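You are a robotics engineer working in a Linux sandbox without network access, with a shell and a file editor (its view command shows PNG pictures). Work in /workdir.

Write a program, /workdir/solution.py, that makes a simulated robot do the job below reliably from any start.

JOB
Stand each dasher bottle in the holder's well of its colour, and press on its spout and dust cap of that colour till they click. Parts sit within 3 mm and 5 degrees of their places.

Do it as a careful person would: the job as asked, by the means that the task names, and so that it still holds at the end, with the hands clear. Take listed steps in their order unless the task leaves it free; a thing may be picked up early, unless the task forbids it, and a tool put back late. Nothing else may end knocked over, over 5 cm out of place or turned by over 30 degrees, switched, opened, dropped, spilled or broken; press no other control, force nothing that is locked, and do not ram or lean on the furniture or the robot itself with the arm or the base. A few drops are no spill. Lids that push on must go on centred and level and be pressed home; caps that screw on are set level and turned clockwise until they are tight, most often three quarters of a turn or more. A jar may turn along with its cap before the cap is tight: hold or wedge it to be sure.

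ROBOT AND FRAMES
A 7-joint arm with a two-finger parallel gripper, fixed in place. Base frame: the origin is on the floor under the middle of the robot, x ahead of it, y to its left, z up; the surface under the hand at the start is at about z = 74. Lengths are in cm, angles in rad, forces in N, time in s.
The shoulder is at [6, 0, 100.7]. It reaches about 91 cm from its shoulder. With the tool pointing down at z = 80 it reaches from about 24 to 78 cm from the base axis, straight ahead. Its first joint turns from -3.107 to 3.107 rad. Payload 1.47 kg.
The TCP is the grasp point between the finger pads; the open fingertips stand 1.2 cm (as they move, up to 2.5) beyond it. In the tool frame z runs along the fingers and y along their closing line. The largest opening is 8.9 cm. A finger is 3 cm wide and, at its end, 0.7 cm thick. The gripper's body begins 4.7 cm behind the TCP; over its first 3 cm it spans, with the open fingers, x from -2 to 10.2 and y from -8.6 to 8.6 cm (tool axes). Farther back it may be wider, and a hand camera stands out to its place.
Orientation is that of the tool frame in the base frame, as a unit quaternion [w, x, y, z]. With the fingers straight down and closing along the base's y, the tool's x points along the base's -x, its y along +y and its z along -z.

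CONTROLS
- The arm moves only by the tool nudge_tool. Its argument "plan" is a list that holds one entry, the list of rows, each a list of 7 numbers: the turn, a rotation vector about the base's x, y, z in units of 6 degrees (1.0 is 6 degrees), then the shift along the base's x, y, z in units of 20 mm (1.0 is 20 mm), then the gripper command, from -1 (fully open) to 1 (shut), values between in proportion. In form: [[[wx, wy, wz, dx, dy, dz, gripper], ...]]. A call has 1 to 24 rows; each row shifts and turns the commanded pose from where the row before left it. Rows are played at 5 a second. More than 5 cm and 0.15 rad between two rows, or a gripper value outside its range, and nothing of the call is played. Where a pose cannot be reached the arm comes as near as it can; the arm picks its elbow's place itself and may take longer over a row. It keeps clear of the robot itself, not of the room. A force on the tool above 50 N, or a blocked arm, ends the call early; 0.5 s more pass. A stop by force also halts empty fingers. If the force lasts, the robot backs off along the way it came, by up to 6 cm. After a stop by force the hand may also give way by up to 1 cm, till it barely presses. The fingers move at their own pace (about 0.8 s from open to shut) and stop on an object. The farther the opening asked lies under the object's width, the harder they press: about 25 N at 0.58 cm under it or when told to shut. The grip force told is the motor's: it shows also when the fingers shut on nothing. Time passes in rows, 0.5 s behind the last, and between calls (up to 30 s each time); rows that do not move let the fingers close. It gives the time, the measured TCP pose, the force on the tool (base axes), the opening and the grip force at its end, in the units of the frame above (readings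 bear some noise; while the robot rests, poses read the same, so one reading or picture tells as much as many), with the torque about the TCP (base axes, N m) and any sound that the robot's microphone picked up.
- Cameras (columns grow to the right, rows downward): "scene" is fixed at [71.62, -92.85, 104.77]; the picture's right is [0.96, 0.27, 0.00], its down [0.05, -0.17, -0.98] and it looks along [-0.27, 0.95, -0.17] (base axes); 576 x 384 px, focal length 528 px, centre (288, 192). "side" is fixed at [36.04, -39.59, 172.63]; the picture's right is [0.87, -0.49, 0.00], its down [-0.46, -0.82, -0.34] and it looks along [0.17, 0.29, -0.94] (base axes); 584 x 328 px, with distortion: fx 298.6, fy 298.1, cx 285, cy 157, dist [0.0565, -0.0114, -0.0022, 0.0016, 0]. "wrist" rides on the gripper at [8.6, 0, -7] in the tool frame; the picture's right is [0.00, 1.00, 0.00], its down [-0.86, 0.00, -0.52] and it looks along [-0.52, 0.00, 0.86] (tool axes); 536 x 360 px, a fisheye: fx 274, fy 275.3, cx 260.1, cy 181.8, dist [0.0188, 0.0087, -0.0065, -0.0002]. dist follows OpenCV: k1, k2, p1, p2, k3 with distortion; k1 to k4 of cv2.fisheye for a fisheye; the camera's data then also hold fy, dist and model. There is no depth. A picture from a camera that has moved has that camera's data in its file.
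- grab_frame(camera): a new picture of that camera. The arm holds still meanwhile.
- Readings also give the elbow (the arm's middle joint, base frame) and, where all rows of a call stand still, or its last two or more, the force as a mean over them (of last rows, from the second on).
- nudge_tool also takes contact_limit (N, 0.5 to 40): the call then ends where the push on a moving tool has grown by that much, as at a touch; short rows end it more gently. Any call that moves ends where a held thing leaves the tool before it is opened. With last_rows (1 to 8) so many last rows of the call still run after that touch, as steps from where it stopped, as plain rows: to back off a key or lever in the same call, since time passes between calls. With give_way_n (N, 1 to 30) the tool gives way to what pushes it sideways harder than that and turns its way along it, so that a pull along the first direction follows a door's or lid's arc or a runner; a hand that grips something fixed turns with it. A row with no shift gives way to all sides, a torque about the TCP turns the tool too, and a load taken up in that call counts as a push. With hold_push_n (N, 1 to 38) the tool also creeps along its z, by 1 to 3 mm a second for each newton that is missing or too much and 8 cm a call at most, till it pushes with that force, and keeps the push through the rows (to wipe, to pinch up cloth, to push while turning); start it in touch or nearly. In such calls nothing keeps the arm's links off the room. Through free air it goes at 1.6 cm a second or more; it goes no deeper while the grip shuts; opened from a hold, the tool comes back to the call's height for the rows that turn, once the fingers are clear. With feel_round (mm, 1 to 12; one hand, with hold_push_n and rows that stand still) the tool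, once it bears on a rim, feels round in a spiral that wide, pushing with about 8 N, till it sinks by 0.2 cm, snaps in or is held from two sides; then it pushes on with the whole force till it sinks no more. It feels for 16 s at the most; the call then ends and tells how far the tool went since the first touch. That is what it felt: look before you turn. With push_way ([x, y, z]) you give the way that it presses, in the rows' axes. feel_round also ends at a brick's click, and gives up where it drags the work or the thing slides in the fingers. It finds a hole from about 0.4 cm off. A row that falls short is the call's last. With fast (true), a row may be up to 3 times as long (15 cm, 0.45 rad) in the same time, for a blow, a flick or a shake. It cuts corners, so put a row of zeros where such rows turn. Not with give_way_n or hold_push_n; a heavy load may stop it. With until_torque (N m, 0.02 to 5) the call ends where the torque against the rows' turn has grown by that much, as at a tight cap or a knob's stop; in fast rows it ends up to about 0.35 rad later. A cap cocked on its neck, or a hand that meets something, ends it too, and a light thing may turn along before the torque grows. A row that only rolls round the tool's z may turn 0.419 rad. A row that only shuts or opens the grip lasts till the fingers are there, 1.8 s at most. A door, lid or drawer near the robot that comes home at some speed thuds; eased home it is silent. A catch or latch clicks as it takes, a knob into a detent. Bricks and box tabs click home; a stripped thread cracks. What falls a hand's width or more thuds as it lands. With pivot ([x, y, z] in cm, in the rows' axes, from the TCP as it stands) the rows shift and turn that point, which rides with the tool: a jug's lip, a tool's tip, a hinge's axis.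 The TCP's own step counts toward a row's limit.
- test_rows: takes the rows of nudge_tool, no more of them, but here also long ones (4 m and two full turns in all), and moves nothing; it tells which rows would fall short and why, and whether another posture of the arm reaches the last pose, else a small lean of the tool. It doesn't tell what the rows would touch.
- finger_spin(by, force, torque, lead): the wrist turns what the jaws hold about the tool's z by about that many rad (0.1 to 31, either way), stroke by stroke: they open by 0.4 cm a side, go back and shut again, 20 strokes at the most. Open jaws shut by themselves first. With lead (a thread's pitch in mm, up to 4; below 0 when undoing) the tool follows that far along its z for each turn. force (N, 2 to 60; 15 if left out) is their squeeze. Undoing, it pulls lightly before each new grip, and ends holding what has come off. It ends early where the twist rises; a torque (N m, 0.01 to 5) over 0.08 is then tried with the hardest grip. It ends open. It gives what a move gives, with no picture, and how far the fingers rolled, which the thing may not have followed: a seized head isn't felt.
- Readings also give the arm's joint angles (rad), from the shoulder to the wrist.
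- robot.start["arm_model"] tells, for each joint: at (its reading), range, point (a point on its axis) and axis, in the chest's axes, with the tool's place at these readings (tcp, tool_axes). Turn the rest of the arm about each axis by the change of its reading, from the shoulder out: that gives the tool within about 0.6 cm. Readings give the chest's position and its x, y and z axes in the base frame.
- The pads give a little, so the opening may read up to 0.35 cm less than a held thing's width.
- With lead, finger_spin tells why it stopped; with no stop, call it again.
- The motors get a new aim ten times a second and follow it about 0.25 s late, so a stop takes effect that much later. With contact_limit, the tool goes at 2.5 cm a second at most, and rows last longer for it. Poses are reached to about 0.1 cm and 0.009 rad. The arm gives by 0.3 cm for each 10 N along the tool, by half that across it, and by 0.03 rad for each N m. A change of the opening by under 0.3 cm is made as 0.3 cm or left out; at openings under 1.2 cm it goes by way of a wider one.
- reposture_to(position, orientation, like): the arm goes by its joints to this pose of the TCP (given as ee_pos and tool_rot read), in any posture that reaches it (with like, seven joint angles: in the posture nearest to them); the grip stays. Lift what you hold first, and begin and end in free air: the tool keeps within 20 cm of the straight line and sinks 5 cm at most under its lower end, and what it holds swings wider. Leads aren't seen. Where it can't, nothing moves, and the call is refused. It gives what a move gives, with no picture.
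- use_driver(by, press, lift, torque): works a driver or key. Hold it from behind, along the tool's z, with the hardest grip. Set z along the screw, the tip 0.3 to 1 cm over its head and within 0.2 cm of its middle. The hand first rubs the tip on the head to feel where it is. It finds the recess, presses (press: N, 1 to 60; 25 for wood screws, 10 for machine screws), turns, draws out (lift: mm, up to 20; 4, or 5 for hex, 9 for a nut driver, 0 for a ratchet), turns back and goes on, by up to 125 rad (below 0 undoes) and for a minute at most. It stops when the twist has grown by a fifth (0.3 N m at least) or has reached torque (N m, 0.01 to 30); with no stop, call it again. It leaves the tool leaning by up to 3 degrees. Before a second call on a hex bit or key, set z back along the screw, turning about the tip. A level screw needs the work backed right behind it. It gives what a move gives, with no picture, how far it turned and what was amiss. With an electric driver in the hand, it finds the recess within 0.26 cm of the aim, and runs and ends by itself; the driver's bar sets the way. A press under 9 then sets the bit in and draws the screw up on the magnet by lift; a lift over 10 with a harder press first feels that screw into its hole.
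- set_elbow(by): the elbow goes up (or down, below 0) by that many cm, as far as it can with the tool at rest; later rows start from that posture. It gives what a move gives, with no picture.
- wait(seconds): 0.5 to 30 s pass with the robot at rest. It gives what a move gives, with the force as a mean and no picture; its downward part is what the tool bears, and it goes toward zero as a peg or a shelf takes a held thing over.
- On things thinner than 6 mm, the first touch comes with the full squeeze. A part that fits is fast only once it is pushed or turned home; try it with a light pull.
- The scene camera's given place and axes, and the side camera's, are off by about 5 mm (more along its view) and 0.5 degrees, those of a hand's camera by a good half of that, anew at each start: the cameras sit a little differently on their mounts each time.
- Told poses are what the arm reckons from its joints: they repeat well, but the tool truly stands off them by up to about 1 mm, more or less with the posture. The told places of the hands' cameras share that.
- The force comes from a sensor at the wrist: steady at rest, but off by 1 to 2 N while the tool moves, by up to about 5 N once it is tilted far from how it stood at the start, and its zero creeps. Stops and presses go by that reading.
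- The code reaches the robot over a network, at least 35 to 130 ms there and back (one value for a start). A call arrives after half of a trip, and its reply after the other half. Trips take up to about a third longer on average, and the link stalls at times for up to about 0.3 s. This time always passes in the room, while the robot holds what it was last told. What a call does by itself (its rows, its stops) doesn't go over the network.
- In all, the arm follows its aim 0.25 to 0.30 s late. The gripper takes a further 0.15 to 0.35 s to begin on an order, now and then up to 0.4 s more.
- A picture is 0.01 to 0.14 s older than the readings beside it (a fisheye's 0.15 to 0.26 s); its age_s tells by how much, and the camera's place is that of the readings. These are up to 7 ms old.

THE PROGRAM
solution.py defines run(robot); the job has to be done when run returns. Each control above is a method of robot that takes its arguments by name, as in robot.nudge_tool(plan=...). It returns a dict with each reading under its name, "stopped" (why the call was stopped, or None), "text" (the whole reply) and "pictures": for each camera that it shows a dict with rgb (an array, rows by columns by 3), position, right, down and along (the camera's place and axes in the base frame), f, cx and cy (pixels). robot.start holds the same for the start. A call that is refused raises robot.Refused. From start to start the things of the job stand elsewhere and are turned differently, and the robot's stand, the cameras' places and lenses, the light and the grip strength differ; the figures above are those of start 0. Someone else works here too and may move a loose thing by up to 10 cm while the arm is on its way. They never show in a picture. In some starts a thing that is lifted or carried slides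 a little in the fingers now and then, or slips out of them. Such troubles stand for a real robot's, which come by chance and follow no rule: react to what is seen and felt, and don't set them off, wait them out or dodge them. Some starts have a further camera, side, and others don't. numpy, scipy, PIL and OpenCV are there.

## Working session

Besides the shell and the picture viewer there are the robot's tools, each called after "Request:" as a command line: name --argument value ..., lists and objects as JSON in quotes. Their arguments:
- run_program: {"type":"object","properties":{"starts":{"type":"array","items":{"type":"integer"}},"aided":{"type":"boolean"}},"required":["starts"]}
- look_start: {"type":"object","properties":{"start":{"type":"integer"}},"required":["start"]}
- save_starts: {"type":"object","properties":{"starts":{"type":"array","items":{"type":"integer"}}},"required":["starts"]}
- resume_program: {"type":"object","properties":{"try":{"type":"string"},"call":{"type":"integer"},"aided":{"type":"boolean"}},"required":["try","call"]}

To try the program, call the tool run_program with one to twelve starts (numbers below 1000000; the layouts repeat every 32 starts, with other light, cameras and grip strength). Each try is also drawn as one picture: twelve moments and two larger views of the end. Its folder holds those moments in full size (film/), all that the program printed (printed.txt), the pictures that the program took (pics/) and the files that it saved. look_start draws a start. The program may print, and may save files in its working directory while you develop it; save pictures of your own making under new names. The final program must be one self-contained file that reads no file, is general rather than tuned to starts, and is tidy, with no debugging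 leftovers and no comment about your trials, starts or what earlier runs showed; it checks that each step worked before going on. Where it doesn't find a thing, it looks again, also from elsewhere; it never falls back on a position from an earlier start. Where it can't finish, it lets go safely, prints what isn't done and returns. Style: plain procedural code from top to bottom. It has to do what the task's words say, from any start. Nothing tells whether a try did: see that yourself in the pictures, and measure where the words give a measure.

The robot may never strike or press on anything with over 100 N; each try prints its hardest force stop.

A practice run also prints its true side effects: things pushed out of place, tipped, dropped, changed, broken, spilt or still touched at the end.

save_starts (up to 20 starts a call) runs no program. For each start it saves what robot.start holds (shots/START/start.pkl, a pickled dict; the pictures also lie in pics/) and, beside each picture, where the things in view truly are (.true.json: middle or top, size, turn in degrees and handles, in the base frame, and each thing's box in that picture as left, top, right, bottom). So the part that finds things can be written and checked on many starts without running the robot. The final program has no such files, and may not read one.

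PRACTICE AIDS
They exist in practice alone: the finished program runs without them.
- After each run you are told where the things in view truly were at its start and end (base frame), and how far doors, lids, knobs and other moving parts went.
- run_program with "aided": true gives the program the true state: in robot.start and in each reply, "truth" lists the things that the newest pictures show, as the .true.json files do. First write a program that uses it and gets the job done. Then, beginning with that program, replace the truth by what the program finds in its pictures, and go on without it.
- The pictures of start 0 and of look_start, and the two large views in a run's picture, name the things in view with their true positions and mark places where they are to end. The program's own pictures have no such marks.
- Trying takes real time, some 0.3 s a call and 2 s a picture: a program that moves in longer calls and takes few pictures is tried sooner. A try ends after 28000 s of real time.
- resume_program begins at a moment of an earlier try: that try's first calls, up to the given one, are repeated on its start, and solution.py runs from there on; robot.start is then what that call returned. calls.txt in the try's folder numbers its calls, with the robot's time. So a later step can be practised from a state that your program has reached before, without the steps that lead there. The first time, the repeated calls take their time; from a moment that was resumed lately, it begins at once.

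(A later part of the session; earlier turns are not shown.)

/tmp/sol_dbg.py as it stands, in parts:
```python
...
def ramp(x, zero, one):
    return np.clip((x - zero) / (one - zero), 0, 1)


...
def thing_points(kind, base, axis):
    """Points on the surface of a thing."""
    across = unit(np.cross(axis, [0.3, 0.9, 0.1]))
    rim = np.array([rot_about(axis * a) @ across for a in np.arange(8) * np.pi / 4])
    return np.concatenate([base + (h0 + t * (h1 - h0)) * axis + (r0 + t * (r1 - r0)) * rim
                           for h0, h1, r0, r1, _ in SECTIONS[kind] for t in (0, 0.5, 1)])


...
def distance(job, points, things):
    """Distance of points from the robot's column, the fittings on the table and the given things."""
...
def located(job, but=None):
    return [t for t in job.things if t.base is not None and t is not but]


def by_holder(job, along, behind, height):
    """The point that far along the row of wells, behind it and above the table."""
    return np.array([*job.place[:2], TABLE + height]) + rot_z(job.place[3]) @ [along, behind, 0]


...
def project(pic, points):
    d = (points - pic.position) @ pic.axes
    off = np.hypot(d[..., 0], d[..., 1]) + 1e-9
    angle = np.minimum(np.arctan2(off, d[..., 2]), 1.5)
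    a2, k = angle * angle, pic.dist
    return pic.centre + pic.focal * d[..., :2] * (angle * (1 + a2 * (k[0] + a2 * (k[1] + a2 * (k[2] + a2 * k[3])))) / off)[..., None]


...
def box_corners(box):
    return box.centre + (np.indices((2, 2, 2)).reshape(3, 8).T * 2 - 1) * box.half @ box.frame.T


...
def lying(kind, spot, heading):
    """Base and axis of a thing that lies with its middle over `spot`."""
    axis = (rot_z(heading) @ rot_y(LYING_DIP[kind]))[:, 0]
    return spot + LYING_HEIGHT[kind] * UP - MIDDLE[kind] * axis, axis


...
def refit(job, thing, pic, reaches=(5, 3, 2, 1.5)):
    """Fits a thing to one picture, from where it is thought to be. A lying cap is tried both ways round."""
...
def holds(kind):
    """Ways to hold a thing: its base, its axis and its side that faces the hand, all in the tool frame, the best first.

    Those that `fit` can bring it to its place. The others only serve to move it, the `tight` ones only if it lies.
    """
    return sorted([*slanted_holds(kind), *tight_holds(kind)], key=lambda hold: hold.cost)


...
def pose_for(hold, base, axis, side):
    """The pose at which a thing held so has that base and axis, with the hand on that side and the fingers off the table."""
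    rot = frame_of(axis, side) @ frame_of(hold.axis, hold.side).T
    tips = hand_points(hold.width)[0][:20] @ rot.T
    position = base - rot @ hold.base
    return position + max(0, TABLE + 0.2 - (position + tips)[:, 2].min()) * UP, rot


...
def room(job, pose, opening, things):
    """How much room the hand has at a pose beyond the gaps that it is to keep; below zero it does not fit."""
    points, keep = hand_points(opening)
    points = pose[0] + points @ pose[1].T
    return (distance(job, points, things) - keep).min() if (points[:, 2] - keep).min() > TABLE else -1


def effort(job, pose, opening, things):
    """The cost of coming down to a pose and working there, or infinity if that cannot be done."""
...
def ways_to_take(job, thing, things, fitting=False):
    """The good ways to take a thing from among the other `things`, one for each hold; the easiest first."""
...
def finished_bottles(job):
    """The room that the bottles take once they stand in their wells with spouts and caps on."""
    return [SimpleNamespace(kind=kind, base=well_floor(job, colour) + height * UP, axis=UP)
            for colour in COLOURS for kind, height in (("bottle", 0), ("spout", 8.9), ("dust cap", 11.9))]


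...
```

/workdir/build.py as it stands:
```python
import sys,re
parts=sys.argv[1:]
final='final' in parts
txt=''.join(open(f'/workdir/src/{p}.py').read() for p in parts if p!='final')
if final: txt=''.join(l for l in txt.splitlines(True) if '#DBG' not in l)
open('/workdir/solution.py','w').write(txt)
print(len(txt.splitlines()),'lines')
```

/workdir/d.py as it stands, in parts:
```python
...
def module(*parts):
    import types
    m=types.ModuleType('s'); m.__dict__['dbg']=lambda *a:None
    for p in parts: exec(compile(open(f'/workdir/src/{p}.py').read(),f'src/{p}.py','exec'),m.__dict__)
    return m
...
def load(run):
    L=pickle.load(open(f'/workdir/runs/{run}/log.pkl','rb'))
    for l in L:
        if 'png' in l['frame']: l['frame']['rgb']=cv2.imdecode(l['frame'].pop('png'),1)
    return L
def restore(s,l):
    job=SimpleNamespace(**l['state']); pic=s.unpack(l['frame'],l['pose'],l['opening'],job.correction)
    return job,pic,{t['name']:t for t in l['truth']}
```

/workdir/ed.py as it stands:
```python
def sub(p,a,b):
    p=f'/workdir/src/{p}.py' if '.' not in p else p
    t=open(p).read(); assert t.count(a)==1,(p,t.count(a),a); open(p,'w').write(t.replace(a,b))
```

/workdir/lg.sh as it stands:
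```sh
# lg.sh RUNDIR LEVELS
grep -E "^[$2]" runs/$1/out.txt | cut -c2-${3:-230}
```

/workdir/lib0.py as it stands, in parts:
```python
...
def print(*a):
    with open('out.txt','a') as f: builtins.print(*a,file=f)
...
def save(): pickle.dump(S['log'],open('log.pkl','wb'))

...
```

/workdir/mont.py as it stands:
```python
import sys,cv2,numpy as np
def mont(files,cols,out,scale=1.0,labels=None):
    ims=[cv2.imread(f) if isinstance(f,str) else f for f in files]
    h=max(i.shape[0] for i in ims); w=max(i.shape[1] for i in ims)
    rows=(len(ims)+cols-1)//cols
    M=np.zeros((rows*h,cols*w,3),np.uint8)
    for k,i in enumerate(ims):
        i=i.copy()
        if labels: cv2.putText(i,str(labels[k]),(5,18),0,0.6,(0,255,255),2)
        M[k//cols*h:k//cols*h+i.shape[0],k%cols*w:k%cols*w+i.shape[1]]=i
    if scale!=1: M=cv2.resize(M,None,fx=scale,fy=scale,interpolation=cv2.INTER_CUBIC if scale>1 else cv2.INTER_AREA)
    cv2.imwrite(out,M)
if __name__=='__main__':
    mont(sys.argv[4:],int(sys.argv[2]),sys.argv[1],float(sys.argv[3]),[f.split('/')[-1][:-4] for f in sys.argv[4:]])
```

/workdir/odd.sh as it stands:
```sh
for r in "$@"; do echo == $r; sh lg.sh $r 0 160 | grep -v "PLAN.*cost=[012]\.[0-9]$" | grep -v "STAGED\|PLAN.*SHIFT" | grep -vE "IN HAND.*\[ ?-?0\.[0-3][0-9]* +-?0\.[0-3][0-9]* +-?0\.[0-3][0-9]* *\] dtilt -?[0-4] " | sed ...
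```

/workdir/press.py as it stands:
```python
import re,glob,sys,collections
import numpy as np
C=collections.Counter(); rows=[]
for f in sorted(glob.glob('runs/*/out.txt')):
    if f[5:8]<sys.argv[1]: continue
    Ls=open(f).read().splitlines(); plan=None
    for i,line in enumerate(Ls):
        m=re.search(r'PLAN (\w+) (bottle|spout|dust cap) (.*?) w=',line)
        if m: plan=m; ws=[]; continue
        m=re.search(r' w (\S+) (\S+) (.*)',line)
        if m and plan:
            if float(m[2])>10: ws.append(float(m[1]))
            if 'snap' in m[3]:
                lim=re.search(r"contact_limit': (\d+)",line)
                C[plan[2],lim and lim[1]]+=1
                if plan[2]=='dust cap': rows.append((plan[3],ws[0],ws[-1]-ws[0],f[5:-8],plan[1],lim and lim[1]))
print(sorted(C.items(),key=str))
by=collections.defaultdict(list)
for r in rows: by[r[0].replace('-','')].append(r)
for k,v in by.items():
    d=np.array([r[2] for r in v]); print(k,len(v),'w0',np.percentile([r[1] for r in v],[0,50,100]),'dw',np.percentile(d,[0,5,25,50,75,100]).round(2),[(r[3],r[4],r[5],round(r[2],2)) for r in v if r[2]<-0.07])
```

Request:
run_program --starts '[70,78,80,83,67,71]' --aided true

```text
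start 70: the program ran to its end; ended at 775 s after 390 calls; force stops 0; side effects: none; picture: runs/022_start70/film.png
truly, at the start (base frame, cm): red dasher bottle middle [70.1, -6.7, 79.2], turned -86.0 degrees; yellow dasher bottle middle [60.9, 27.9, 79.2], turned -42.0 degrees; green dasher bottle middle [60.1, -13.7, 79.2], turned 154.0 degrees; blue dasher bottle middle [45.1, 24.5, 79.2], turned 94.0 degrees; purple dasher bottle middle [71.4, 19.6, 79.2], turned -107.0 degrees; red spout middle [71.0, 7.8, 75.3], turned -149.0 degrees; red dust cap middle [62.9, 2.6, 74.8], turned -124.0 degrees; yellow spout middle [38.2, 23.3, 75.3], turned 139.0 degrees; yellow dust cap middle [36.8, 8.9, 74.8], turned 57.0 degrees; green spout middle [31.9, 19.9, 75.3], turned -156.0 degrees; green dust cap middle [36.3, -14.5, 74.8], turned -20.0 degrees; blue spout middle [61.5, 20.2, 75.3], turned 91.0 degrees; blue dust cap middle [63.7, 9.2, 74.8], turned 159.0 degrees; purple spout middle [32.2, -0.2, 75.3], turned 126.0 degrees; purple dust cap middle [35.2, -9.7, 74.8], turned 81.0 degrees; spout block middle [42.7, 6.5, 75.3], turned -90.0 degrees
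truly, at the end (base frame, cm): red dasher bottle middle [52.0, 20.2, 80.2], turned -56.0 degrees; yellow dasher bottle middle [52.0, 13.4, 80.2], turned -57.0 degrees; green dasher bottle middle [52.1, 6.5, 80.2], turned 169.0 degrees; blue dasher bottle middle [51.9, -0.2, 80.2], turned 64.0 degrees; purple dasher bottle middle [52.1, -7.1, 80.2], turned -135.0 degrees; red spout middle [52.0, 20.2, 86.9], turned 93.0 degrees; red dust cap middle [52.0, 20.2, 88.6], turned 89.0 degrees; yellow spout middle [52.0, 13.4, 86.9], turned -173.0 degrees; yellow dust cap middle [52.0, 13.4, 88.6], turned -12.0 degrees; green spout middle [52.1, 6.5, 86.9], turned -38.0 degrees; green dust cap middle [52.1, 6.5, 88.6], turned -12.0 degrees; blue spout middle [51.9, -0.2, 86.9], turned -174.0 degrees; blue dust cap middle [51.9, -0.2, 88.6], turned -55.0 degrees; purple spout middle [52.1, -7.1, 86.9], turned -82.0 degrees; purple dust cap middle [52.1, -7.1, 88.6], turned -59.0 degrees; spout block middle [42.7, 6.5, 75.3], turned -90.0 degrees
All bottles stand in their wells with spouts and dust caps on.

start 78: the program ran to its end; ended at 947 s after 495 calls; force stops 0; side effects: none; picture: runs/022_start78/film.png
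truly, at the start (base frame, cm): red dasher bottle middle [39.1, 8.3, 79.2], turned 29.0 degrees; yellow dasher bottle middle [62.5, 6.4, 79.2], turned -12.0 degrees; green dasher bottle middle [54.1, -19.6, 79.2], turned -21.0 degrees; blue dasher bottle middle [83.3, -6.6, 79.2], turned -50.0 degrees; purple dasher bottle middle [56.7, 15.8, 79.2], turned 79.0 degrees; red spout middle [37.5, -4.9, 75.3], turned 108.0 degrees; red dust cap middle [55.7, 23.4, 74.8], turned 40.0 degrees; yellow spout middle [67.7, 14.7, 75.3], turned -159.0 degrees; yellow dust cap middle [45.1, -7.5, 74.8], turned 3.0 degrees; green spout middle [32.4, 3.7, 75.3], turned 129.0 degrees; green dust cap middle [72.1, -8.8, 75.0], turned 49.0 degrees; blue spout middle [63.5, -11.8, 75.3], turned -148.0 degrees; blue dust cap middle [66.4, -20.1, 74.8], turned 32.0 degrees; purple spout middle [75.9, -1.1, 75.3], turned -161.0 degrees; purple dust cap middle [51.1, -12.8, 74.8], turned -21.0 degrees; spout block middle [50.3, -4.1, 75.3], turned -45.0 degrees
truly, at the end (base frame, cm): red dasher bottle middle [47.3, 12.1, 80.2], turned 29.0 degrees; yellow dasher bottle middle [52.1, 7.2, 80.2], turned -13.0 degrees; green dasher bottle middle [56.9, 2.5, 80.2], turned 9.0 degrees; blue dasher bottle middle [61.7, -2.4, 80.2], turned -49.0 degrees; purple dasher bottle middle [66.6, -7.0, 80.2], turned 49.0 degrees; red spout middle [47.3, 12.1, 86.9], turned 35.0 degrees; red dust cap middle [47.3, 12.1, 88.6], turned 65.0 degrees; yellow spout middle [52.1, 7.2, 86.9], turned 52.0 degrees; yellow dust cap middle [52.1, 7.2, 88.6], turned 127.0 degrees; green spout middle [56.9, 2.5, 86.9], turned 52.0 degrees; green dust cap middle [56.9, 2.5, 88.6], turned 96.0 degrees; blue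 spout middle [61.7, -2.4, 86.9], turned -82.0 degrees; blue dust cap middle [61.7, -2.4, 88.6], turned -92.0 degrees; purple spout middle [66.6, -7.0, 86.9], turned -80.0 degrees; purple dust cap middle [66.6, -7.0, 88.6], turned -66.0 degrees; spout block middle [50.3, -4.1, 75.3], turned -45.0 degrees
All bottles stand in their wells with spouts and dust caps on.

start 80: the program ran to its end; ended at 818 s after 444 calls; force stops 0; side effects: none; picture: runs/022_start80/film.png
truly, at the start (base frame, cm): red dasher bottle middle [62.2, -27.5, 79.2], turned -39.0 degrees; yellow dasher bottle middle [34.1, 5.0, 79.2], turned -70.0 degrees; green dasher bottle middle [56.0, 18.3, 79.2], turned 110.0 degrees; blue dasher bottle middle [71.4, 2.6, 79.2], turned -97.0 degrees; purple dasher bottle middle [79.9, -17.6, 79.2], turned 146.0 degrees; red spout middle [38.3, 12.5, 75.3], turned 129.0 degrees; red dust cap middle [48.1, -19.5, 74.8], turned 23.0 degrees; yellow spout middle [69.7, -21.5, 75.3], turned 97.0 degrees; yellow dust cap middle [57.6, -19.0, 74.8], turned -96.0 degrees; green spout middle [57.3, 5.0, 75.3], turned -179.0 degrees; green dust cap middle [55.3, -24.1, 74.8], turned 146.0 degrees; blue spout middle [79.5, -3.0, 75.3], turned 2.0 degrees; blue dust cap middle [45.4, -15.6, 74.8], turned 23.0 degrees; purple spout middle [63.5, 11.0, 75.3], turned -167.0 degrees; purple dust cap middle [35.2, -7.6, 74.8], turned -85.0 degrees; spout block middle [46.8, -7.6, 75.3], turned -45.0 degrees
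truly, at the end (base frame, cm): red dasher bottle middle [43.8, 8.5, 80.2], turned 6.0 degrees; yellow dasher bottle middle [48.7, 3.7, 80.2], turned -71.0 degrees; green dasher bottle middle [53.3, -1.1, 80.2], turned 95.0 degrees; blue dasher bottle middle [58.3, -5.8, 80.2], turned -97.0 degrees; purple dasher bottle middle [63.0, -10.6, 80.2], turned 132.0 degrees; red spout middle [43.8, 8.5, 86.9], turned -28.0 degrees; red dust cap middle [43.8, 8.5, 88.6], turned 9.0 degrees; yellow spout middle [48.7, 3.7, 86.9], turned 120.0 degrees; yellow dust cap middle [48.7, 3.7, 88.6], turned 28.0 degrees; green spout middle [53.3, -1.1, 86.9], turned -80.0 degrees; green dust cap middle [53.3, -1.1, 88.6], turned 56.0 degrees; blue spout middle [58.3, -5.8, 86.9], turned 70.0 degrees; blue dust cap middle [58.3, -5.8, 88.6], turned 87.0 degrees; purple spout middle [63.0, -10.6, 86.9], turned 177.0 degrees; purple dust cap middle [63.0, -10.6, 88.6], turned 79.0 degrees; spout block middle [46.8, -7.6, 75.3], turned -45.0 degrees
All bottles stand in their wells with spouts and dust caps on.

start 83: the program ran to its end; ended at 885 s after 455 calls; force stops 0; side effects: none; picture: runs/022_start83/film.png
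truly, at the start (base frame, cm): red dasher bottle middle [53.1, 56.0, 79.2], turned 94.0 degrees; yellow dasher bottle middle [27.9, 54.5, 79.2], turned 179.0 degrees; green dasher bottle middle [38.5, 55.3, 79.2], turned -125.0 degrees; blue dasher bottle middle [42.0, 20.1, 79.2], turned 169.0 degrees; purple dasher bottle middle [63.6, 54.5, 79.2], turned -146.0 degrees; red spout middle [51.3, 42.4, 75.3], turned 118.0 degrees; red dust cap middle [32.7, 19.0, 74.8], turned 3.0 degrees; yellow spout middle [68.4, 39.4, 75.3], turned -40.0 degrees; yellow dust cap middle [26.4, 22.5, 74.8], turned 10.0 degrees; green spout middle [21.5, 36.0, 75.3], turned -148.0 degrees; green dust cap middle [42.3, 49.2, 74.8], turned -17.0 degrees; blue spout middle [31.7, 45.7, 75.3], turned 67.0 degrees; blue dust cap middle [59.2, 18.4, 74.8], turned 160.0 degrees; purple spout middle [48.5, 20.8, 75.3], turned -170.0 degrees; purple dust cap middle [26.2, 27.8, 74.8], turned 178.0 degrees; spout block middle [43.5, 27.7, 75.3], turned 0.0 degrees
truly, at the end (base frame, cm): red dasher bottle middle [30.0, 37.0, 80.2], turned 110.0 degrees; yellow dasher bottle middle [36.8, 37.1, 80.2], turned 149.0 degrees; green dasher bottle middle [43.4, 37.0, 80.2], turned -139.0 degrees; blue dasher bottle middle [50.2, 37.0, 80.2], turned -177.0 degrees; purple dasher bottle middle [57.1, 37.0, 80.2], turned -146.0 degrees; red spout middle [30.0, 37.0, 86.9], turned 98.0 degrees; red dust cap middle [30.0, 37.0, 88.6], turned 105.0 degrees; yellow spout middle [36.8, 37.1, 86.9], turned 113.0 degrees; yellow dust cap middle [36.8, 37.1, 88.6], turned 85.0 degrees; green spout middle [43.4, 37.0, 86.9], turned -39.0 degrees; green dust cap middle [43.4, 37.0, 88.6], turned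 135.0 degrees; blue spout middle [50.2, 37.0, 86.9], turned -85.0 degrees; blue dust cap middle [50.2, 37.0, 88.6], turned -61.0 degrees; purple spout middle [57.1, 37.0, 86.9], turned 124.0 degrees; purple dust cap middle [57.1, 37.0, 88.6], turned -76.0 degrees; spout block middle [43.5, 27.7, 75.3], turned 0.0 degrees
All bottles stand in their wells with spouts and dust caps on.

start 67: the program ran to its end; ended at 878 s after 448 calls; force stops 0; side effects: none; picture: runs/022_start67/film.png
truly, at the start (base frame, cm): red dasher bottle middle [43.9, 54.5, 79.2], turned 66.0 degrees; yellow dasher bottle middle [29.5, 42.6, 79.2], turned -4.0 degrees; green dasher bottle middle [55.5, 52.0, 79.2], turned 90.0 degrees; blue dasher bottle middle [40.7, 18.6, 79.2], turned 39.0 degrees; purple dasher bottle middle [44.9, 47.4, 79.2], turned -7.0 degrees; red spout middle [35.2, 54.5, 75.3], turned -48.0 degrees; red dust cap middle [57.0, 45.4, 74.8], turned -43.0 degrees; yellow spout middle [30.5, 20.8, 75.3], turned -112.0 degrees; yellow dust cap middle [52.8, 21.4, 74.8], turned -1.0 degrees; green spout middle [41.9, 36.6, 78.1], turned 106.0 degrees; green dust cap middle [68.7, 23.2, 74.8], turned 84.0 degrees; blue spout middle [27.7, 50.9, 75.3], turned -171.0 degrees; blue dust cap middle [67.8, 47.1, 74.8], turned -171.0 degrees; purple spout middle [37.5, 44.4, 75.3], turned 92.0 degrees; purple dust cap middle [31.9, 29.7, 74.8], turned -160.0 degrees
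truly, at the end (base frame, cm): red dasher bottle middle [35.0, 37.0, 80.2], turned 66.0 degrees; yellow dasher bottle middle [41.7, 37.1, 80.2], turned -18.0 degrees; green dasher bottle middle [48.4, 36.9, 80.2], turned 75.0 degrees; blue dasher bottle middle [55.3, 37.0, 80.2], turned 54.0 degrees; purple dasher bottle middle [62.0, 37.0, 80.2], turned -22.0 degrees; red spout middle [35.0, 37.0, 86.9], turned 114.0 degrees; red dust cap middle [35.0, 37.0, 88.6], turned 82.0 degrees; yellow spout middle [41.7, 37.1, 86.9], turned 57.0 degrees; yellow dust cap middle [41.7, 37.1, 88.6], turned 126.0 degrees; green spout middle [48.4, 36.9, 86.9], turned 31.0 degrees; green dust cap middle [48.4, 36.9, 88.6], turned -32.0 degrees; blue spout middle [55.3, 37.0, 86.9], turned -66.0 degrees; blue dust cap middle [55.3, 37.0, 88.6], turned -63.0 degrees; purple spout middle [62.0, 37.0, 86.9], turned -121.0 degrees; purple dust cap middle [62.0, 37.0, 88.6], turned -97.0 degrees; spout block middle [48.5, 27.7, 75.3], turned 0.0 degrees
All bottles stand in their wells with spouts and dust caps on.

start 71: the program ran to its end; ended at 836 s after 417 calls; force stops 0; side effects: none; picture: runs/022_start71/film.png
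truly, at the start (base frame, cm): red dasher bottle middle [62.2, 31.8, 79.2], turned -115.0 degrees; yellow dasher bottle middle [49.1, 46.1, 79.2], turned -101.0 degrees; green dasher bottle middle [37.6, 47.0, 79.2], turned 6.0 degrees; blue dasher bottle middle [38.2, 53.7, 79.2], turned -86.0 degrees; purple dasher bottle middle [70.0, 48.8, 79.2], turned -154.0 degrees; red spout middle [59.0, 44.4, 75.3], turned 145.0 degrees; red dust cap middle [31.6, 18.5, 74.8], turned -6.0 degrees; yellow spout middle [63.5, 24.4, 75.3], turned -122.0 degrees; yellow dust cap middle [24.8, 30.3, 74.8], turned -128.0 degrees; green spout middle [27.1, 49.9, 75.3], turned 159.0 degrees; green dust cap middle [25.2, 24.1, 74.8], turned -39.0 degrees; blue spout middle [53.4, 19.3, 75.3], turned -110.0 degrees; blue dust cap middle [29.0, 30.4, 74.8], turned 78.0 degrees; purple spout middle [41.2, 18.0, 75.3], turned -29.0 degrees; purple dust cap middle [69.6, 35.6, 74.8], turned -154.0 degrees; spout block middle [43.5, 27.7, 75.3], turned 0.0 degrees
truly, at the end (base frame, cm): red dasher bottle middle [30.0, 37.1, 80.2], turned -84.0 degrees; yellow dasher bottle middle [36.8, 37.0, 80.2], turned -102.0 degrees; green dasher bottle middle [43.5, 37.0, 80.2], turned -9.0 degrees; blue dasher bottle middle [50.3, 37.0, 80.2], turned -99.0 degrees; purple dasher bottle middle [57.2, 37.0, 80.2], turned -153.0 degrees; red spout middle [30.0, 37.1, 86.9], turned 84.0 degrees; red dust cap middle [30.0, 37.1, 88.6], turned 105.0 degrees; yellow spout middle [36.8, 37.0, 86.9], turned 113.0 degrees; yellow dust cap middle [36.8, 37.0, 88.6], turned 128.0 degrees; green spout middle [43.5, 37.0, 86.9], turned 94.0 degrees; green dust cap middle [43.5, 37.0, 88.6], turned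 101.0 degrees; blue spout middle [50.3, 37.0, 86.9], turned -127.0 degrees; blue dust cap middle [29.0, 30.4, 74.8], turned 78.0 degrees; purple spout middle [57.2, 37.0, 86.9], turned -64.0 degrees; purple dust cap middle [57.2, 37.0, 88.6], turned -55.0 degrees; spout block middle [43.5, 27.7, 75.3], turned 0.0 degrees
Not done: blue dust cap
```

```bash
cd /workdir && sh odd.sh 022_start71 022_start70 022_start78 022_start80 022_start83 022_start67 | cut -c1-190; grep -h "regrip" runs/022*/out.txt | awk '{print $4,$NF}' | sort | uniq -c | tr '\n' ';'; python3 press.py 022 | cut -c1-300; grep -n "blue dust cap" runs/022_start71/out.txt | grep -v gone | cut -c1-200
```

```text
== 022_start71
[50|101] PLAN blue dust cap ---
[78|158] IN HAND blue dasher bottle offset(tool) [ 0.03 -0.01  3.37] dtilt 0 z 88.47 nudge_tool
[78|158]    . nudge  [38.29, 53.77, 88.47] F [0.3, 0.2, 0.1] w 0.0 14.9 {'stopped': 'stopped in row 5: the held thing left the tool; the commanded pose is now 
[78|159] TAKE FAILED
[98|202] PLAN blue dust cap ---
[202|415] regrip blue spout 2.56
[226|460] regrip red spout 2.53
[417|836] END real 851 surveys 3 pics 55 tries [1, 1, 1, 2, 1, 2, 1, 1, 1, 1, 1, 2, 1, 2, 1] left ['blue dust cap']
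== 022_start70
[134|282] regrip red spout 2.56
[184|379] PLAN yellow spout slant 75 w=2.6 open=4.4 cost=3.2
[220|455] PLAN blue spout slant 75 w=2.6 open=4.4 cost=3.7
[237|488] regrip blue spout 2.56
[262|537] REFUSED [-0.59  0.59  0.05  1.46  0.66  1.89 -2.42] -> [-0.46 -0.76  0.01  2.67  0.01  0.99 -0.01]
[285|580] IN HAND green dust cap offset(tool) [-0.13  0.   -0.01] dtilt 0 z 89.99 nudge_tool
[314|636] PLAN yellow dust cap slant -60 w=1.6 open=2.5 cost=3.8
[390|774] END real 730 surveys 2 pics 46 tries [1, 1, 1, 1, 1, 1, 1, 1, 1, 1, 1, 1, 1, 2, 1] left []
== 022_start78
[40|76] IN HAND blue spout offset(tool) [-0.    0.19  0.08] dtilt 6 z 82.68 nudge_tool
[57|108] TAKE FAILED
[59|110] REFUSED [-0.33  0.79  0.27  1.22 -0.14  1.12 -2.58] -> [-0.37 -0.9   0.1   2.68  0.55  1.06 -1.33]
[88|169] IN HAND green dust cap offset(tool) [ 0.05  0.1  -0.21] dtilt -6 z 81.12 nudge_tool
[197|391] regrip blue spout 2.56
[243|480] regrip red spout 2.56
[387|758] PLAN yellow dust cap slant 75 w=1.7 open=2.6 cost=3.4
[394|766] TRUTH MOVED yellow dust cap [45.1, -7.5, 74.8] -> [40.0, -4.6, 74.8] tilt 92
[397|774] TAKE FAILED
[399|775] REFUSED [-0.17  0.27  0.01  2.16 -0.06  1.04 -0.12] -> [-0.37 -0.9   0.1   2.68  0.55  1.06 -1.33]
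[477|921] REFUSED [-0.66  0.92  0.34  1.    0.68  1.7   1.11] -> [-0.37 -0.9   0.1   2.68  0.55  1.06 -1.33]
[495|947] END real 877 surveys 4 pics 65 tries [1, 1, 1, 1, 1, 1, 1, 1, 2, 2, 1, 2, 3, 1, 2] left []
== 022_start80
[185|354] TRUTH MOVED yellow spout [69.7, -21.5, 75.3] -> [76.8, -27.5, 75.3] tilt 91
[188|362] TAKE FAILED
[284|535] TRUTH MOVED blue spout [60.4, 9.9, 75.3] -> [59.8, 9.5, 75.3] tilt 91
[306|573] regrip blue spout 2.51
[444|818] END real 814 surveys 3 pics 56 tries [1, 1, 1, 1, 1, 2, 2, 2, 2, 1, 1, 1, 1, 1, 1] left []
== 022_start83
[116|242] TRUTH MOVED purple spout [48.5, 20.8, 75.3] -> [54.1, 18.2, 75.3] tilt 91
[119|247] TAKE FAILED
[216|438] regrip red spout 2.56
[301|597] regrip blue spout 2.56
[455|884] END real 845 surveys 3 pics 58 tries [1, 1, 1, 1, 1, 2, 2, 1, 2, 2, 1, 1, 1, 1, 2] left []
== 022_start67
[167|342] regrip blue spout 2.55
[192|388] regrip red spout 2.55
[346|689] REFUSED [ 1.1   0.79  0.24  1.14 -0.7   2.15 -0.57] -> [ 0.33  0.19  0.03  1.82 -0.01  0.73  0.01]
[448|878] END real 837 surveys 2 pics 53 tries [1, 1, 1, 1, 1, 1, 1, 2, 1, 2, 2, 1, 2, 1, 2] left []
      1 dust 1.6;      1 dust 1.63;      2 dust 1.64;      1 dust 1.65;      5 dust 1.68;      1 dust 1.72;      3 dust 1.75;      1 dust 1.76;      2 dust 1.79;      1 dust 1.8;      1 spout 2.51;      1 spout 2.53;      2 spout 2.55;      7 spout 2.56;[(('dust cap', '12'), 18), (('dust cap', '4'), 11), (('spout', '12'), 29), (('spout', '4'), 1)]
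slant 60 22 w0 [1.51 1.57 1.65] dw [-0.08  0.    0.    0.01  0.11  0.16] [('022_start83', 'green', '4', -0.08)]
slant 75 6 w0 [1.56 1.65 1.71] dw [0.08 0.08 0.08 0.13 0.19 0.23] []
slant 50 1 w0 [1.57 1.57 1.57] dw [0. 0. 0. 0. 0. 0.] []
66:1[50|101] inspect blue dust cap match 0.76 shown 1.0 at [29.07 30.35 74.82] tilt 94 ERR [ 0.07 -0.05  0.02] truetilt 94
74:0[50|101] PLAN blue dust cap ---
147:1[98|202] inspect blue dust cap match 0.76 shown 1.0 at [29.04 30.37 74.82] tilt 94 ERR [ 0.04 -0.03  0.02] truetilt 94
154:0[98|202] PLAN blue dust cap ---
609:0[417|836] END real 851 surveys 3 pics 55 tries [1, 1, 1, 2, 1, 2, 1, 1, 1, 1, 1, 2, 1, 2, 1] left ['blue dust cap']
```

```bash
cd /workdir && export OMP_NUM_THREADS=1 && cat > c13.py <<'E'
from d import *
s=module('p1','p2','p3','p4','p5','p6')
L=load('022_start71'); ims=[]
for l in [l for l in L if l['call'] in (50,98)]+[L[-1]]:
    job,pic,T=restore(s,l); t=job.things[13]
    if l is not L[-1]:
        f=s.refit(job,t,pic); t.base,t.axis=f.base,f.axis
        im=pic.rgb[:,:,::-1].copy()
        for b in ('holder','block'):
            for q in s.project(pic,s.box_corners(job.fittings[b])): cv2.circle(im,tuple(q.round().astype(int)),2,(0,0,255),-1)
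        ims.append(cv2.resize(im,None,fx=1.2,fy=1.2))
    print(l['call'],t.base,t.axis,job.fittings['block'].centre,job.place)
    oth=s.located(job,but=t); R=[]
    for h in s.holds('dust cap'):
        if h.axis[2]<-0.8: continue
        pose=s.pose_for(h,t.base,t.axis,s.UP)
        R.append((round(s.room(job,pose,h.width+0.9,oth),2),round(s.room(job,pose,h.width+0.6,oth),2),round(s.effort(job,pose,h.width+0.9,oth),1),h.label))
    for r in sorted(R,reverse=True)[:6]: print('  ',r)
cv2.imwrite('v/t.png',np.hstack(ims))
E
python3 c13.py | cut -c1-200
```

```text
50 [28.67 28.6  74.95] [ 0.22  0.97 -0.07] [43.56 27.74 75.3 ] [43.58 36.94 77.6  -0.  ]
   (np.float64(0.08), np.float64(0.22), inf, 'site 0.6 turn 0 lean 55 across -1.05')
   (np.float64(0.01), np.float64(0.06), inf, 'site 0.6 turn 180 lean -42 across 1.05')
   (np.float64(0.01), np.float64(0.06), inf, 'site 0.6 turn 0 lean 42 across -1.05')
   (np.float64(-0.04), np.float64(0.05), inf, 'site 0.6 turn 180 lean 0 across -1.05')
   (np.float64(-0.04), np.float64(0.05), inf, 'site 0.6 turn 0 lean 0 across 1.05')
   (np.float64(-0.06), np.float64(-0.02), inf, 'site 3.0 turn 180 lean 0 across -0.55')
98 [28.65 28.62 74.95] [ 0.22  0.97 -0.07] [43.56 27.74 75.3 ] [43.58 36.94 77.6  -0.  ]
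   (np.float64(0.1), np.float64(0.24), inf, 'site 0.6 turn 0 lean 55 across -1.05')
   (np.float64(0.01), np.float64(0.08), inf, 'site 0.6 turn 180 lean -42 across 1.05')
   (np.float64(0.01), np.float64(0.08), inf, 'site 0.6 turn 0 lean 42 across -1.05')
   (np.float64(-0.01), np.float64(0.07), inf, 'site 0.6 turn 180 lean 0 across -1.05')
   (np.float64(-0.01), np.float64(0.07), inf, 'site 0.6 turn 0 lean 0 across 1.05')
   (np.float64(-0.07), np.float64(-0.04), inf, 'site 3.0 turn 180 lean 0 across -0.55')
416 [28.65 28.62 74.95] [ 0.22  0.97 -0.07] [43.56 27.74 75.3 ] [43.58 36.94 77.6  -0.  ]
   (np.float64(0.1), np.float64(0.24), inf, 'site 0.6 turn 0 lean 55 across -1.05')
   (np.float64(0.01), np.float64(0.08), inf, 'site 0.6 turn 180 lean -42 across 1.05')
   (np.float64(0.01), np.float64(0.08), inf, 'site 0.6 turn 0 lean 42 across -1.05')
   (np.float64(-0.01), np.float64(0.07), inf, 'site 0.6 turn 180 lean 0 across -1.05')
   (np.float64(-0.09), np.float64(-0.0), inf, 'slant 130')
   (np.float64(-0.09), np.float64(-0.0), inf, 'slant -130')
```

View /workdir/v/t.png

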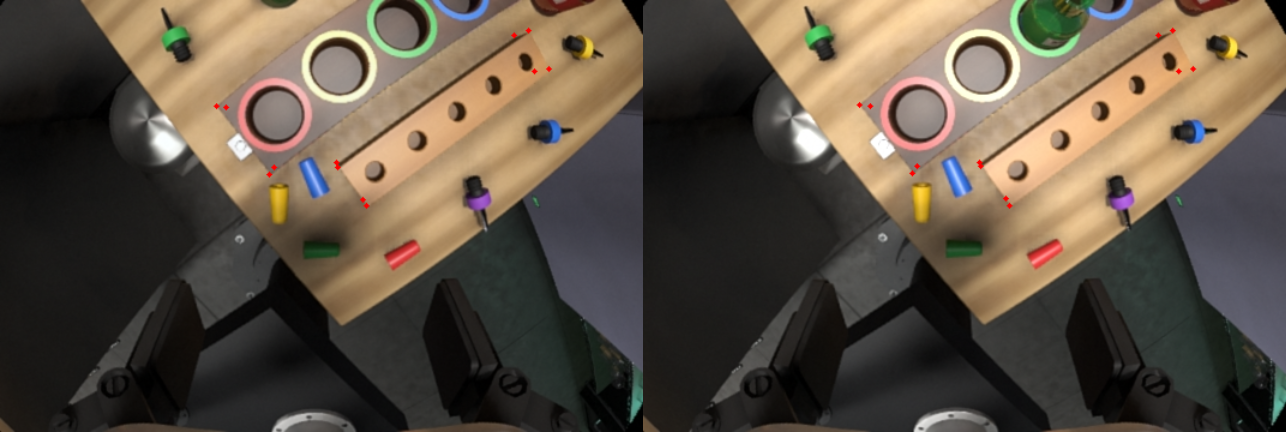

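```bash
cd /workdir && export OMP_NUM_THREADS=1 && cat > c14.py <<'E'
from d import *
s=module('p1','p2','p3','p4','p5','p6')
rng=np.random.default_rng(1)
kind=sys.argv[1]; N=int(sys.argv[2])
jobs=[pickle.load(open(f'/tmp/job{i}.pkl','rb'))[0] for i in (0,3,5,6,7,11,15,17)]
def ok(job,t,things,spare,give):
    room=s.room
    s.room=lambda *a: room(*a)+give
    try:
        for h in s.holds(kind):
            if h.axis[2]<-0.8: continue
            if s.effort(job,s.pose_for(h,t.base,t.axis,s.UP),h.width+spare,things)<np.inf: return True
    finally: s.room=room
    return False
out=[];t0=time.time()
while len(out)<N:
    job=jobs[len(out)%len(jobs)]
    u,v=rng.uniform(-22,22),rng.uniform(-15,9); hd=rng.uniform(0,2*np.pi)
    base,axis=s.lying(kind,s.by_holder(job,u,v,0),hd)
    g=s.distance(job,s.thing_points(kind,base,axis),[]).min()
    if g<0.05 or g>2.5: continue
    t=SimpleNamespace(kind=kind,base=base,axis=axis); r=[]
    for things in ([],s.finished_bottles(job)):
        lv=next((i for i,(sp,gv) in enumerate(((0.9,0),(0.5,0),(0.5,0.15),(0.4,0.3))) if ok(job,t,things,sp,gv)),4); r.append(lv)
    out.append((u,v,hd,g,*r))
out=np.array(out); np.save(f'/tmp/mc_{kind[0]}.npy',out)
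gap=(abs(out[:,0])<13)&(out[:,1]<-3.7)&(out[:,1]>-7.1)
for name,m in (('gap',gap),('rest',~gap)):
    print(kind,name,m.sum(),'empty',np.bincount(out[m,4].astype(int),minlength=5),'finished',np.bincount(out[m,5].astype(int),minlength=5))
print(out[(out[:,5]==4)&~gap].round(1)[:25]); print(time.time()-t0)
E
(python3 c14.py "dust cap" 300 > /tmp/a.txt &  python3 c14.py spout 300 > /tmp/b.txt; wait); cat /tmp/a.txt /tmp/b.txt
```

```text
Traceback (most recent call last):
Traceback (most recent call last):
  File "/workdir/c14.py", line 5, in <module>
    jobs=[pickle.load(open(f'/tmp/job{i}.pkl','rb'))[0] for i in (0,3,5,6,7,11,15,17)]
                      ~~~~^^^^^^^^^^^^^^^^^^^^^^^^^
FileNotFoundError: [Errno 2] No such file or directory: '/tmp/job6.pkl'
  File "/workdir/c14.py", line 5, in <module>
    jobs=[pickle.load(open(f'/tmp/job{i}.pkl','rb'))[0] for i in (0,3,5,6,7,11,15,17)]
                      ~~~~^^^^^^^^^^^^^^^^^^^^^^^^^
FileNotFoundError: [Errno 2] No such file or directory: '/tmp/job6.pkl'
```

```bash
cd /workdir && export OMP_NUM_THREADS=1 && ls /tmp/job*.pkl | tr '\n' ' '; sed -i 's|^jobs=.*|jobs=[pickle.load(open(f,"rb"))[0] for f in sorted(glob.glob("/tmp/job*.pkl"))]|' c14.py; (python3 c14.py "dust cap" 300 > /tmp/a.txt &  python3 c14.py spout 300 > /tmp/b.txt; wait); cat /tmp/a.txt /tmp/b.txt
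```

```text
/tmp/job0.pkl /tmp/job1.pkl /tmp/job10.pkl /tmp/job11.pkl /tmp/job12.pkl /tmp/job14.pkl /tmp/job15.pkl /tmp/job17.pkl /tmp/job18.pkl /tmp/job3.pkl /tmp/job4.pkl /tmp/job5.pkl /tmp/job8.pkl dust cap gap 4 empty [0 0 2 1 1] finished [0 0 1 0 3]
dust cap rest 296 empty [288   2   5   0   1] finished [241   6   5  12  32]
[[ 15.9   6.    3.    1.2   0.    4. ]
 [ 15.   -5.6   6.1   0.3   1.    4. ]
 [ 18.8  -0.1   0.7   0.8   0.    4. ]
 [ 13.8   7.2   4.2   1.5   0.    4. ]
 [-13.   -6.5   3.4   0.4   4.    4. ]
 [ 19.6   4.5   6.2   0.7   0.    4. ]
 [ 18.4   5.5   1.4   0.2   0.    4. ]
 [ 19.2   6.6   4.5   1.7   0.    4. ]
 [-18.8  -0.1   4.7   0.1   0.    4. ]
 [ 20.8   5.1   0.1   2.    0.    4. ]
 [ -5.6   5.7   1.9   0.4   0.    4. ]
 [ 20.3  -2.    6.1   1.4   0.    4. ]
 [ -6.1   5.4   2.2   0.4   0.    4. ]
 [ 15.6   6.2   3.5   1.2   2.    4. ]
 [ 19.    3.9   1.3   0.5   0.    4. ]
 [  8.9   5.8   0.7   0.2   0.    4. ]
 [ 20.3   1.5   5.7   1.3   0.    4. ]
 [ 13.    6.9   0.5   1.5   0.    4. ]
 [ 14.2   4.7   2.4   0.2   0.    4. ]
 [ 20.8   1.1   2.4   2.    0.    4. ]
 [ 10.    5.3   2.1   0.2   0.    4. ]
 [  5.3   5.9   2.1   0.1   0.    4. ]
 [ -3.5   5.6   5.8   0.4   0.    4. ]
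 [ 18.6  -1.7   4.3   0.3   0.    4. ]
 [ 20.3   2.6   0.5   1.3   0.    4. ]]
67.41479396820068
spout gap 2 empty [0 0 2 0 0] finished [0 0 0 2 0]
spout rest 298 empty [298   0   0   0   0] finished [278   0   3   0  17]
[[20.8  3.6  5.   2.3  0.   4. ]
 [ 6.4  7.7  2.2  1.7  0.   4. ]
 [18.9  6.   0.9  0.6  0.   4. ]
 [13.2  6.4  6.1  1.3  0.   4. ]
 [20.2  4.3  2.9  1.3  0.   4. ]
 [20.8  5.1  0.1  1.6  0.   4. ]
 [21.4 -0.7  3.6  1.   0.   4. ]
 [14.4  7.9  5.2  0.7  0.   4. ]
 [19.   3.9  1.3  0.5  0.   4. ]
 [20.3  2.6  0.5  0.9  0.   4. ]
 [21.3 -0.5  3.9  1.3  0.   4. ]
 [19.8  2.7  5.   1.4  0.   4. ]
 [21.4 -0.1  3.9  1.6  0.   4. ]
 [14.   6.5  0.3  1.3  0.   4. ]
 [10.4  8.6  1.9  2.4  0.   4. ]
 [21.5 -1.7  3.6  1.   0.   4. ]
 [19.9  4.7  4.7  1.7  0.   4. ]]
59.84489059448242
```

```bash
cd /workdir && export OMP_NUM_THREADS=1 && python3 - <<'E'
from ed import sub
sub('p5','''def effort(job, pose, opening, things):
    """The cost of coming down to a pose and working there, or infinity if that cannot be done."""
    gap = room(job, pose, opening, things)
''','''def effort(job, pose, opening, things, graze=0.0):
    """The cost of coming down to a pose and working there, with gaps smaller by `graze`; infinity if that cannot be done."""
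    gap = room(job, pose, opening, things) + graze
''')
sub('p5','''+ 3 * ramp(gap, 1.0, 0) ** 2
''','''+ 3 * ramp(gap, 1.0, 0) ** 2 + 10 * graze
''')
sub('p5','''def ways_to_take(job, thing, things, fitting=False):
    """The good ways to take a thing from among the other `things`, one for each hold; the easiest first."""
''','''def ways_to_take(job, thing, things, fitting=False, graze=0.0):
    """The good ways to take a thing from among the other `things`, one for each hold; the easiest first.

    If there is none even to move it, the fingers open less and may graze what is next to it.
    """
''')
sub('p5','''            for spare in (1.8, 0.9):
                cost = effort(job, pose_for(hold, thing.base, thing.axis, side), hold.width + spare, things) + hold.cost
''','''            for spare in (0.55,) if graze else (1.8, 0.9):
                cost = effort(job, pose_for(hold, thing.base, thing.axis, side), hold.width + spare, things, graze) + hold.cost
''')
sub('p5','''    return sorted((way for way in ways if way.cost < np.inf), key=lambda way: way.cost)
''','''    ways = sorted((way for way in ways if way.cost < np.inf), key=lambda way: way.cost)
    return ways if ways or fitting or graze > 0.3 else ways_to_take(job, thing, things, graze=graze + 0.17)
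''')
E
cat >> c13.py <<'E'
for w in s.ways_to_take(job,t,s.located(job,but=t))[:5]: print(w.hold.label,w.opening,w.cost)
E
python3 c13.py | tail -5 | cut -c1-200;  (timeout 550 python3 sim.py 0 1 3 4 5 8 > /tmp/a.txt & timeout 550 python3 sim.py 10 11 12 14 15 17 18 > /tmp/b.txt; wait); cat /tmp/a.txt /tmp/b.txt | cut -c1-250
```

```text
slant -105 2.35 5.65955542630506
site 0.6 turn 180 lean 0 across -1.05 2.35 6.031640998838901
site 0.6 turn 180 lean 0 across -0.55 2.35 6.1723692309971305
site 0.6 turn 180 lean -15 across 1.05 2.35 6.645277019869909
site 0.6 turn 180 lean -15 across 0.55 2.35 6.707600339184033
 0 17 [] ['bs:slant -130|1.0', 'gd:slant -120|0.3'] [93. 97.] 1153 38
 1 22 [] ['ps:slant 0|1.3', 'gs:site 3.05 turn 270 lean -15 across 0|1.9', 'bs:site 2.3 turn 180 lean 0 across 0.55|1.4', 'rd:slant -105|0.3', 'yd:slant -90|0.3', 'bd:slant -90|0.3', 'pd:slant -105|0.4'] [90. 96.] 1587 34
 3 20 [] ['gs:slant 0|1.3', 'ps:site 3.05 turn 90 lean -15 across 0|1.4', 'rd:slant -105|0.4', 'gd:slant 90|0.3', 'pd:site 3.0 turn 180 lean 0 across 0|1.5'] [92. 97.] 1380 34
 4 18 [] ['gs:slant 90|0.4', 'bs:site 3.05 turn 270 lean 0 across 0|1.3', 'ps:site 3.05 turn 90 lean -30 across 0|1.5'] [93. 99.] 1263 33
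 5 19 [] ['rs:slant 105|0.5', 'rd:site 1.8 turn 90 lean 42 across -1.05|1.9', 'bd:slant 105|0.3', 'pd:slant -105|0.3'] [92. 97.] 1269 54
 8 20 [] ['ys:slant 0|1.3', 'ps:slant 0|1.3', 'gs:slant -90|0.6', 'yd:slant -105|0.3', 'bd:site 3.0 turn 0 lean 0 across -1.05|1.5'] [92. 99.] 1360 42
10 18 [] ['gs:slant 0|1.3', 'yd:site 1.8 turn 90 lean 0 across -0.55|1.1', 'bd:slant -120|0.3'] [92. 96.] 1186 33
11 22 [] ['bd:site 1.8 turn 282 lean 0 across -0.55|3.8', 'rs:slant -105|0.8', 'gs:slant 105|0.9', 'bs:slant 105|0.3', 'rd:slant -90|0.4', 'yd:site 1.8 turn 270 lean -15 across 0.55|1.5', 'pd:site 3.0 turn 180 lean 0 across 0|0.8'] [92. 99.] 1649 40
12 19 [] ['rs:site 2.3 turn 90 lean -15 across -1.05|2.7', 'gs:site 2.3 turn 270 lean 0 across 0|2.0', 'ps:site 0.9 turn 180 lean 0 across -1.05|1.4', 'yd:slant -120|0.3'] [ 92. 100.] 1331 45
14 19 [] ['bs:site 2.3 turn 270 lean 0 across 1.05|2.7', 'gd:site 1.8 turn 270 lean 0 across 0.55|1.4', 'ps:slant 105|0.4', 'pd:site 1.8 turn 90 lean 0 across 0.55|1.5'] [92. 99.] 1339 34
15 20 [] ['ys:site 3.05 turn 270 lean 55 across -0.55|1.9', 'rd:site 3.0 turn 0 lean 15 across -0.55|1.3', 'gd:site 0.6 turn 180 lean 15 across -1.05|2.0', 'rs:site 0.9 turn 0 lean 15 across 1.05|1.4', 'bd:site 0.6 turn 180 lean -15 across 0.55|1.8']
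17 19 [] ['rs:slant 0|1.3', 'gs:site 0.9 turn 180 lean 0 across -1.05|1.3', 'ps:slant 120|0.4', 'gd:slant -90|0.3'] [92. 98.] 1354 31
18 17 [] ['bs:site 3.9 turn 180 lean 0 across 1.05|2.7', 'rd:slant 90|0.3'] [93. 96.] 1123 32
```

```bash
cd /workdir && python3 build.py p1 p2 p3 p4 p5 p6 dev
```

```text
1370 lines
```

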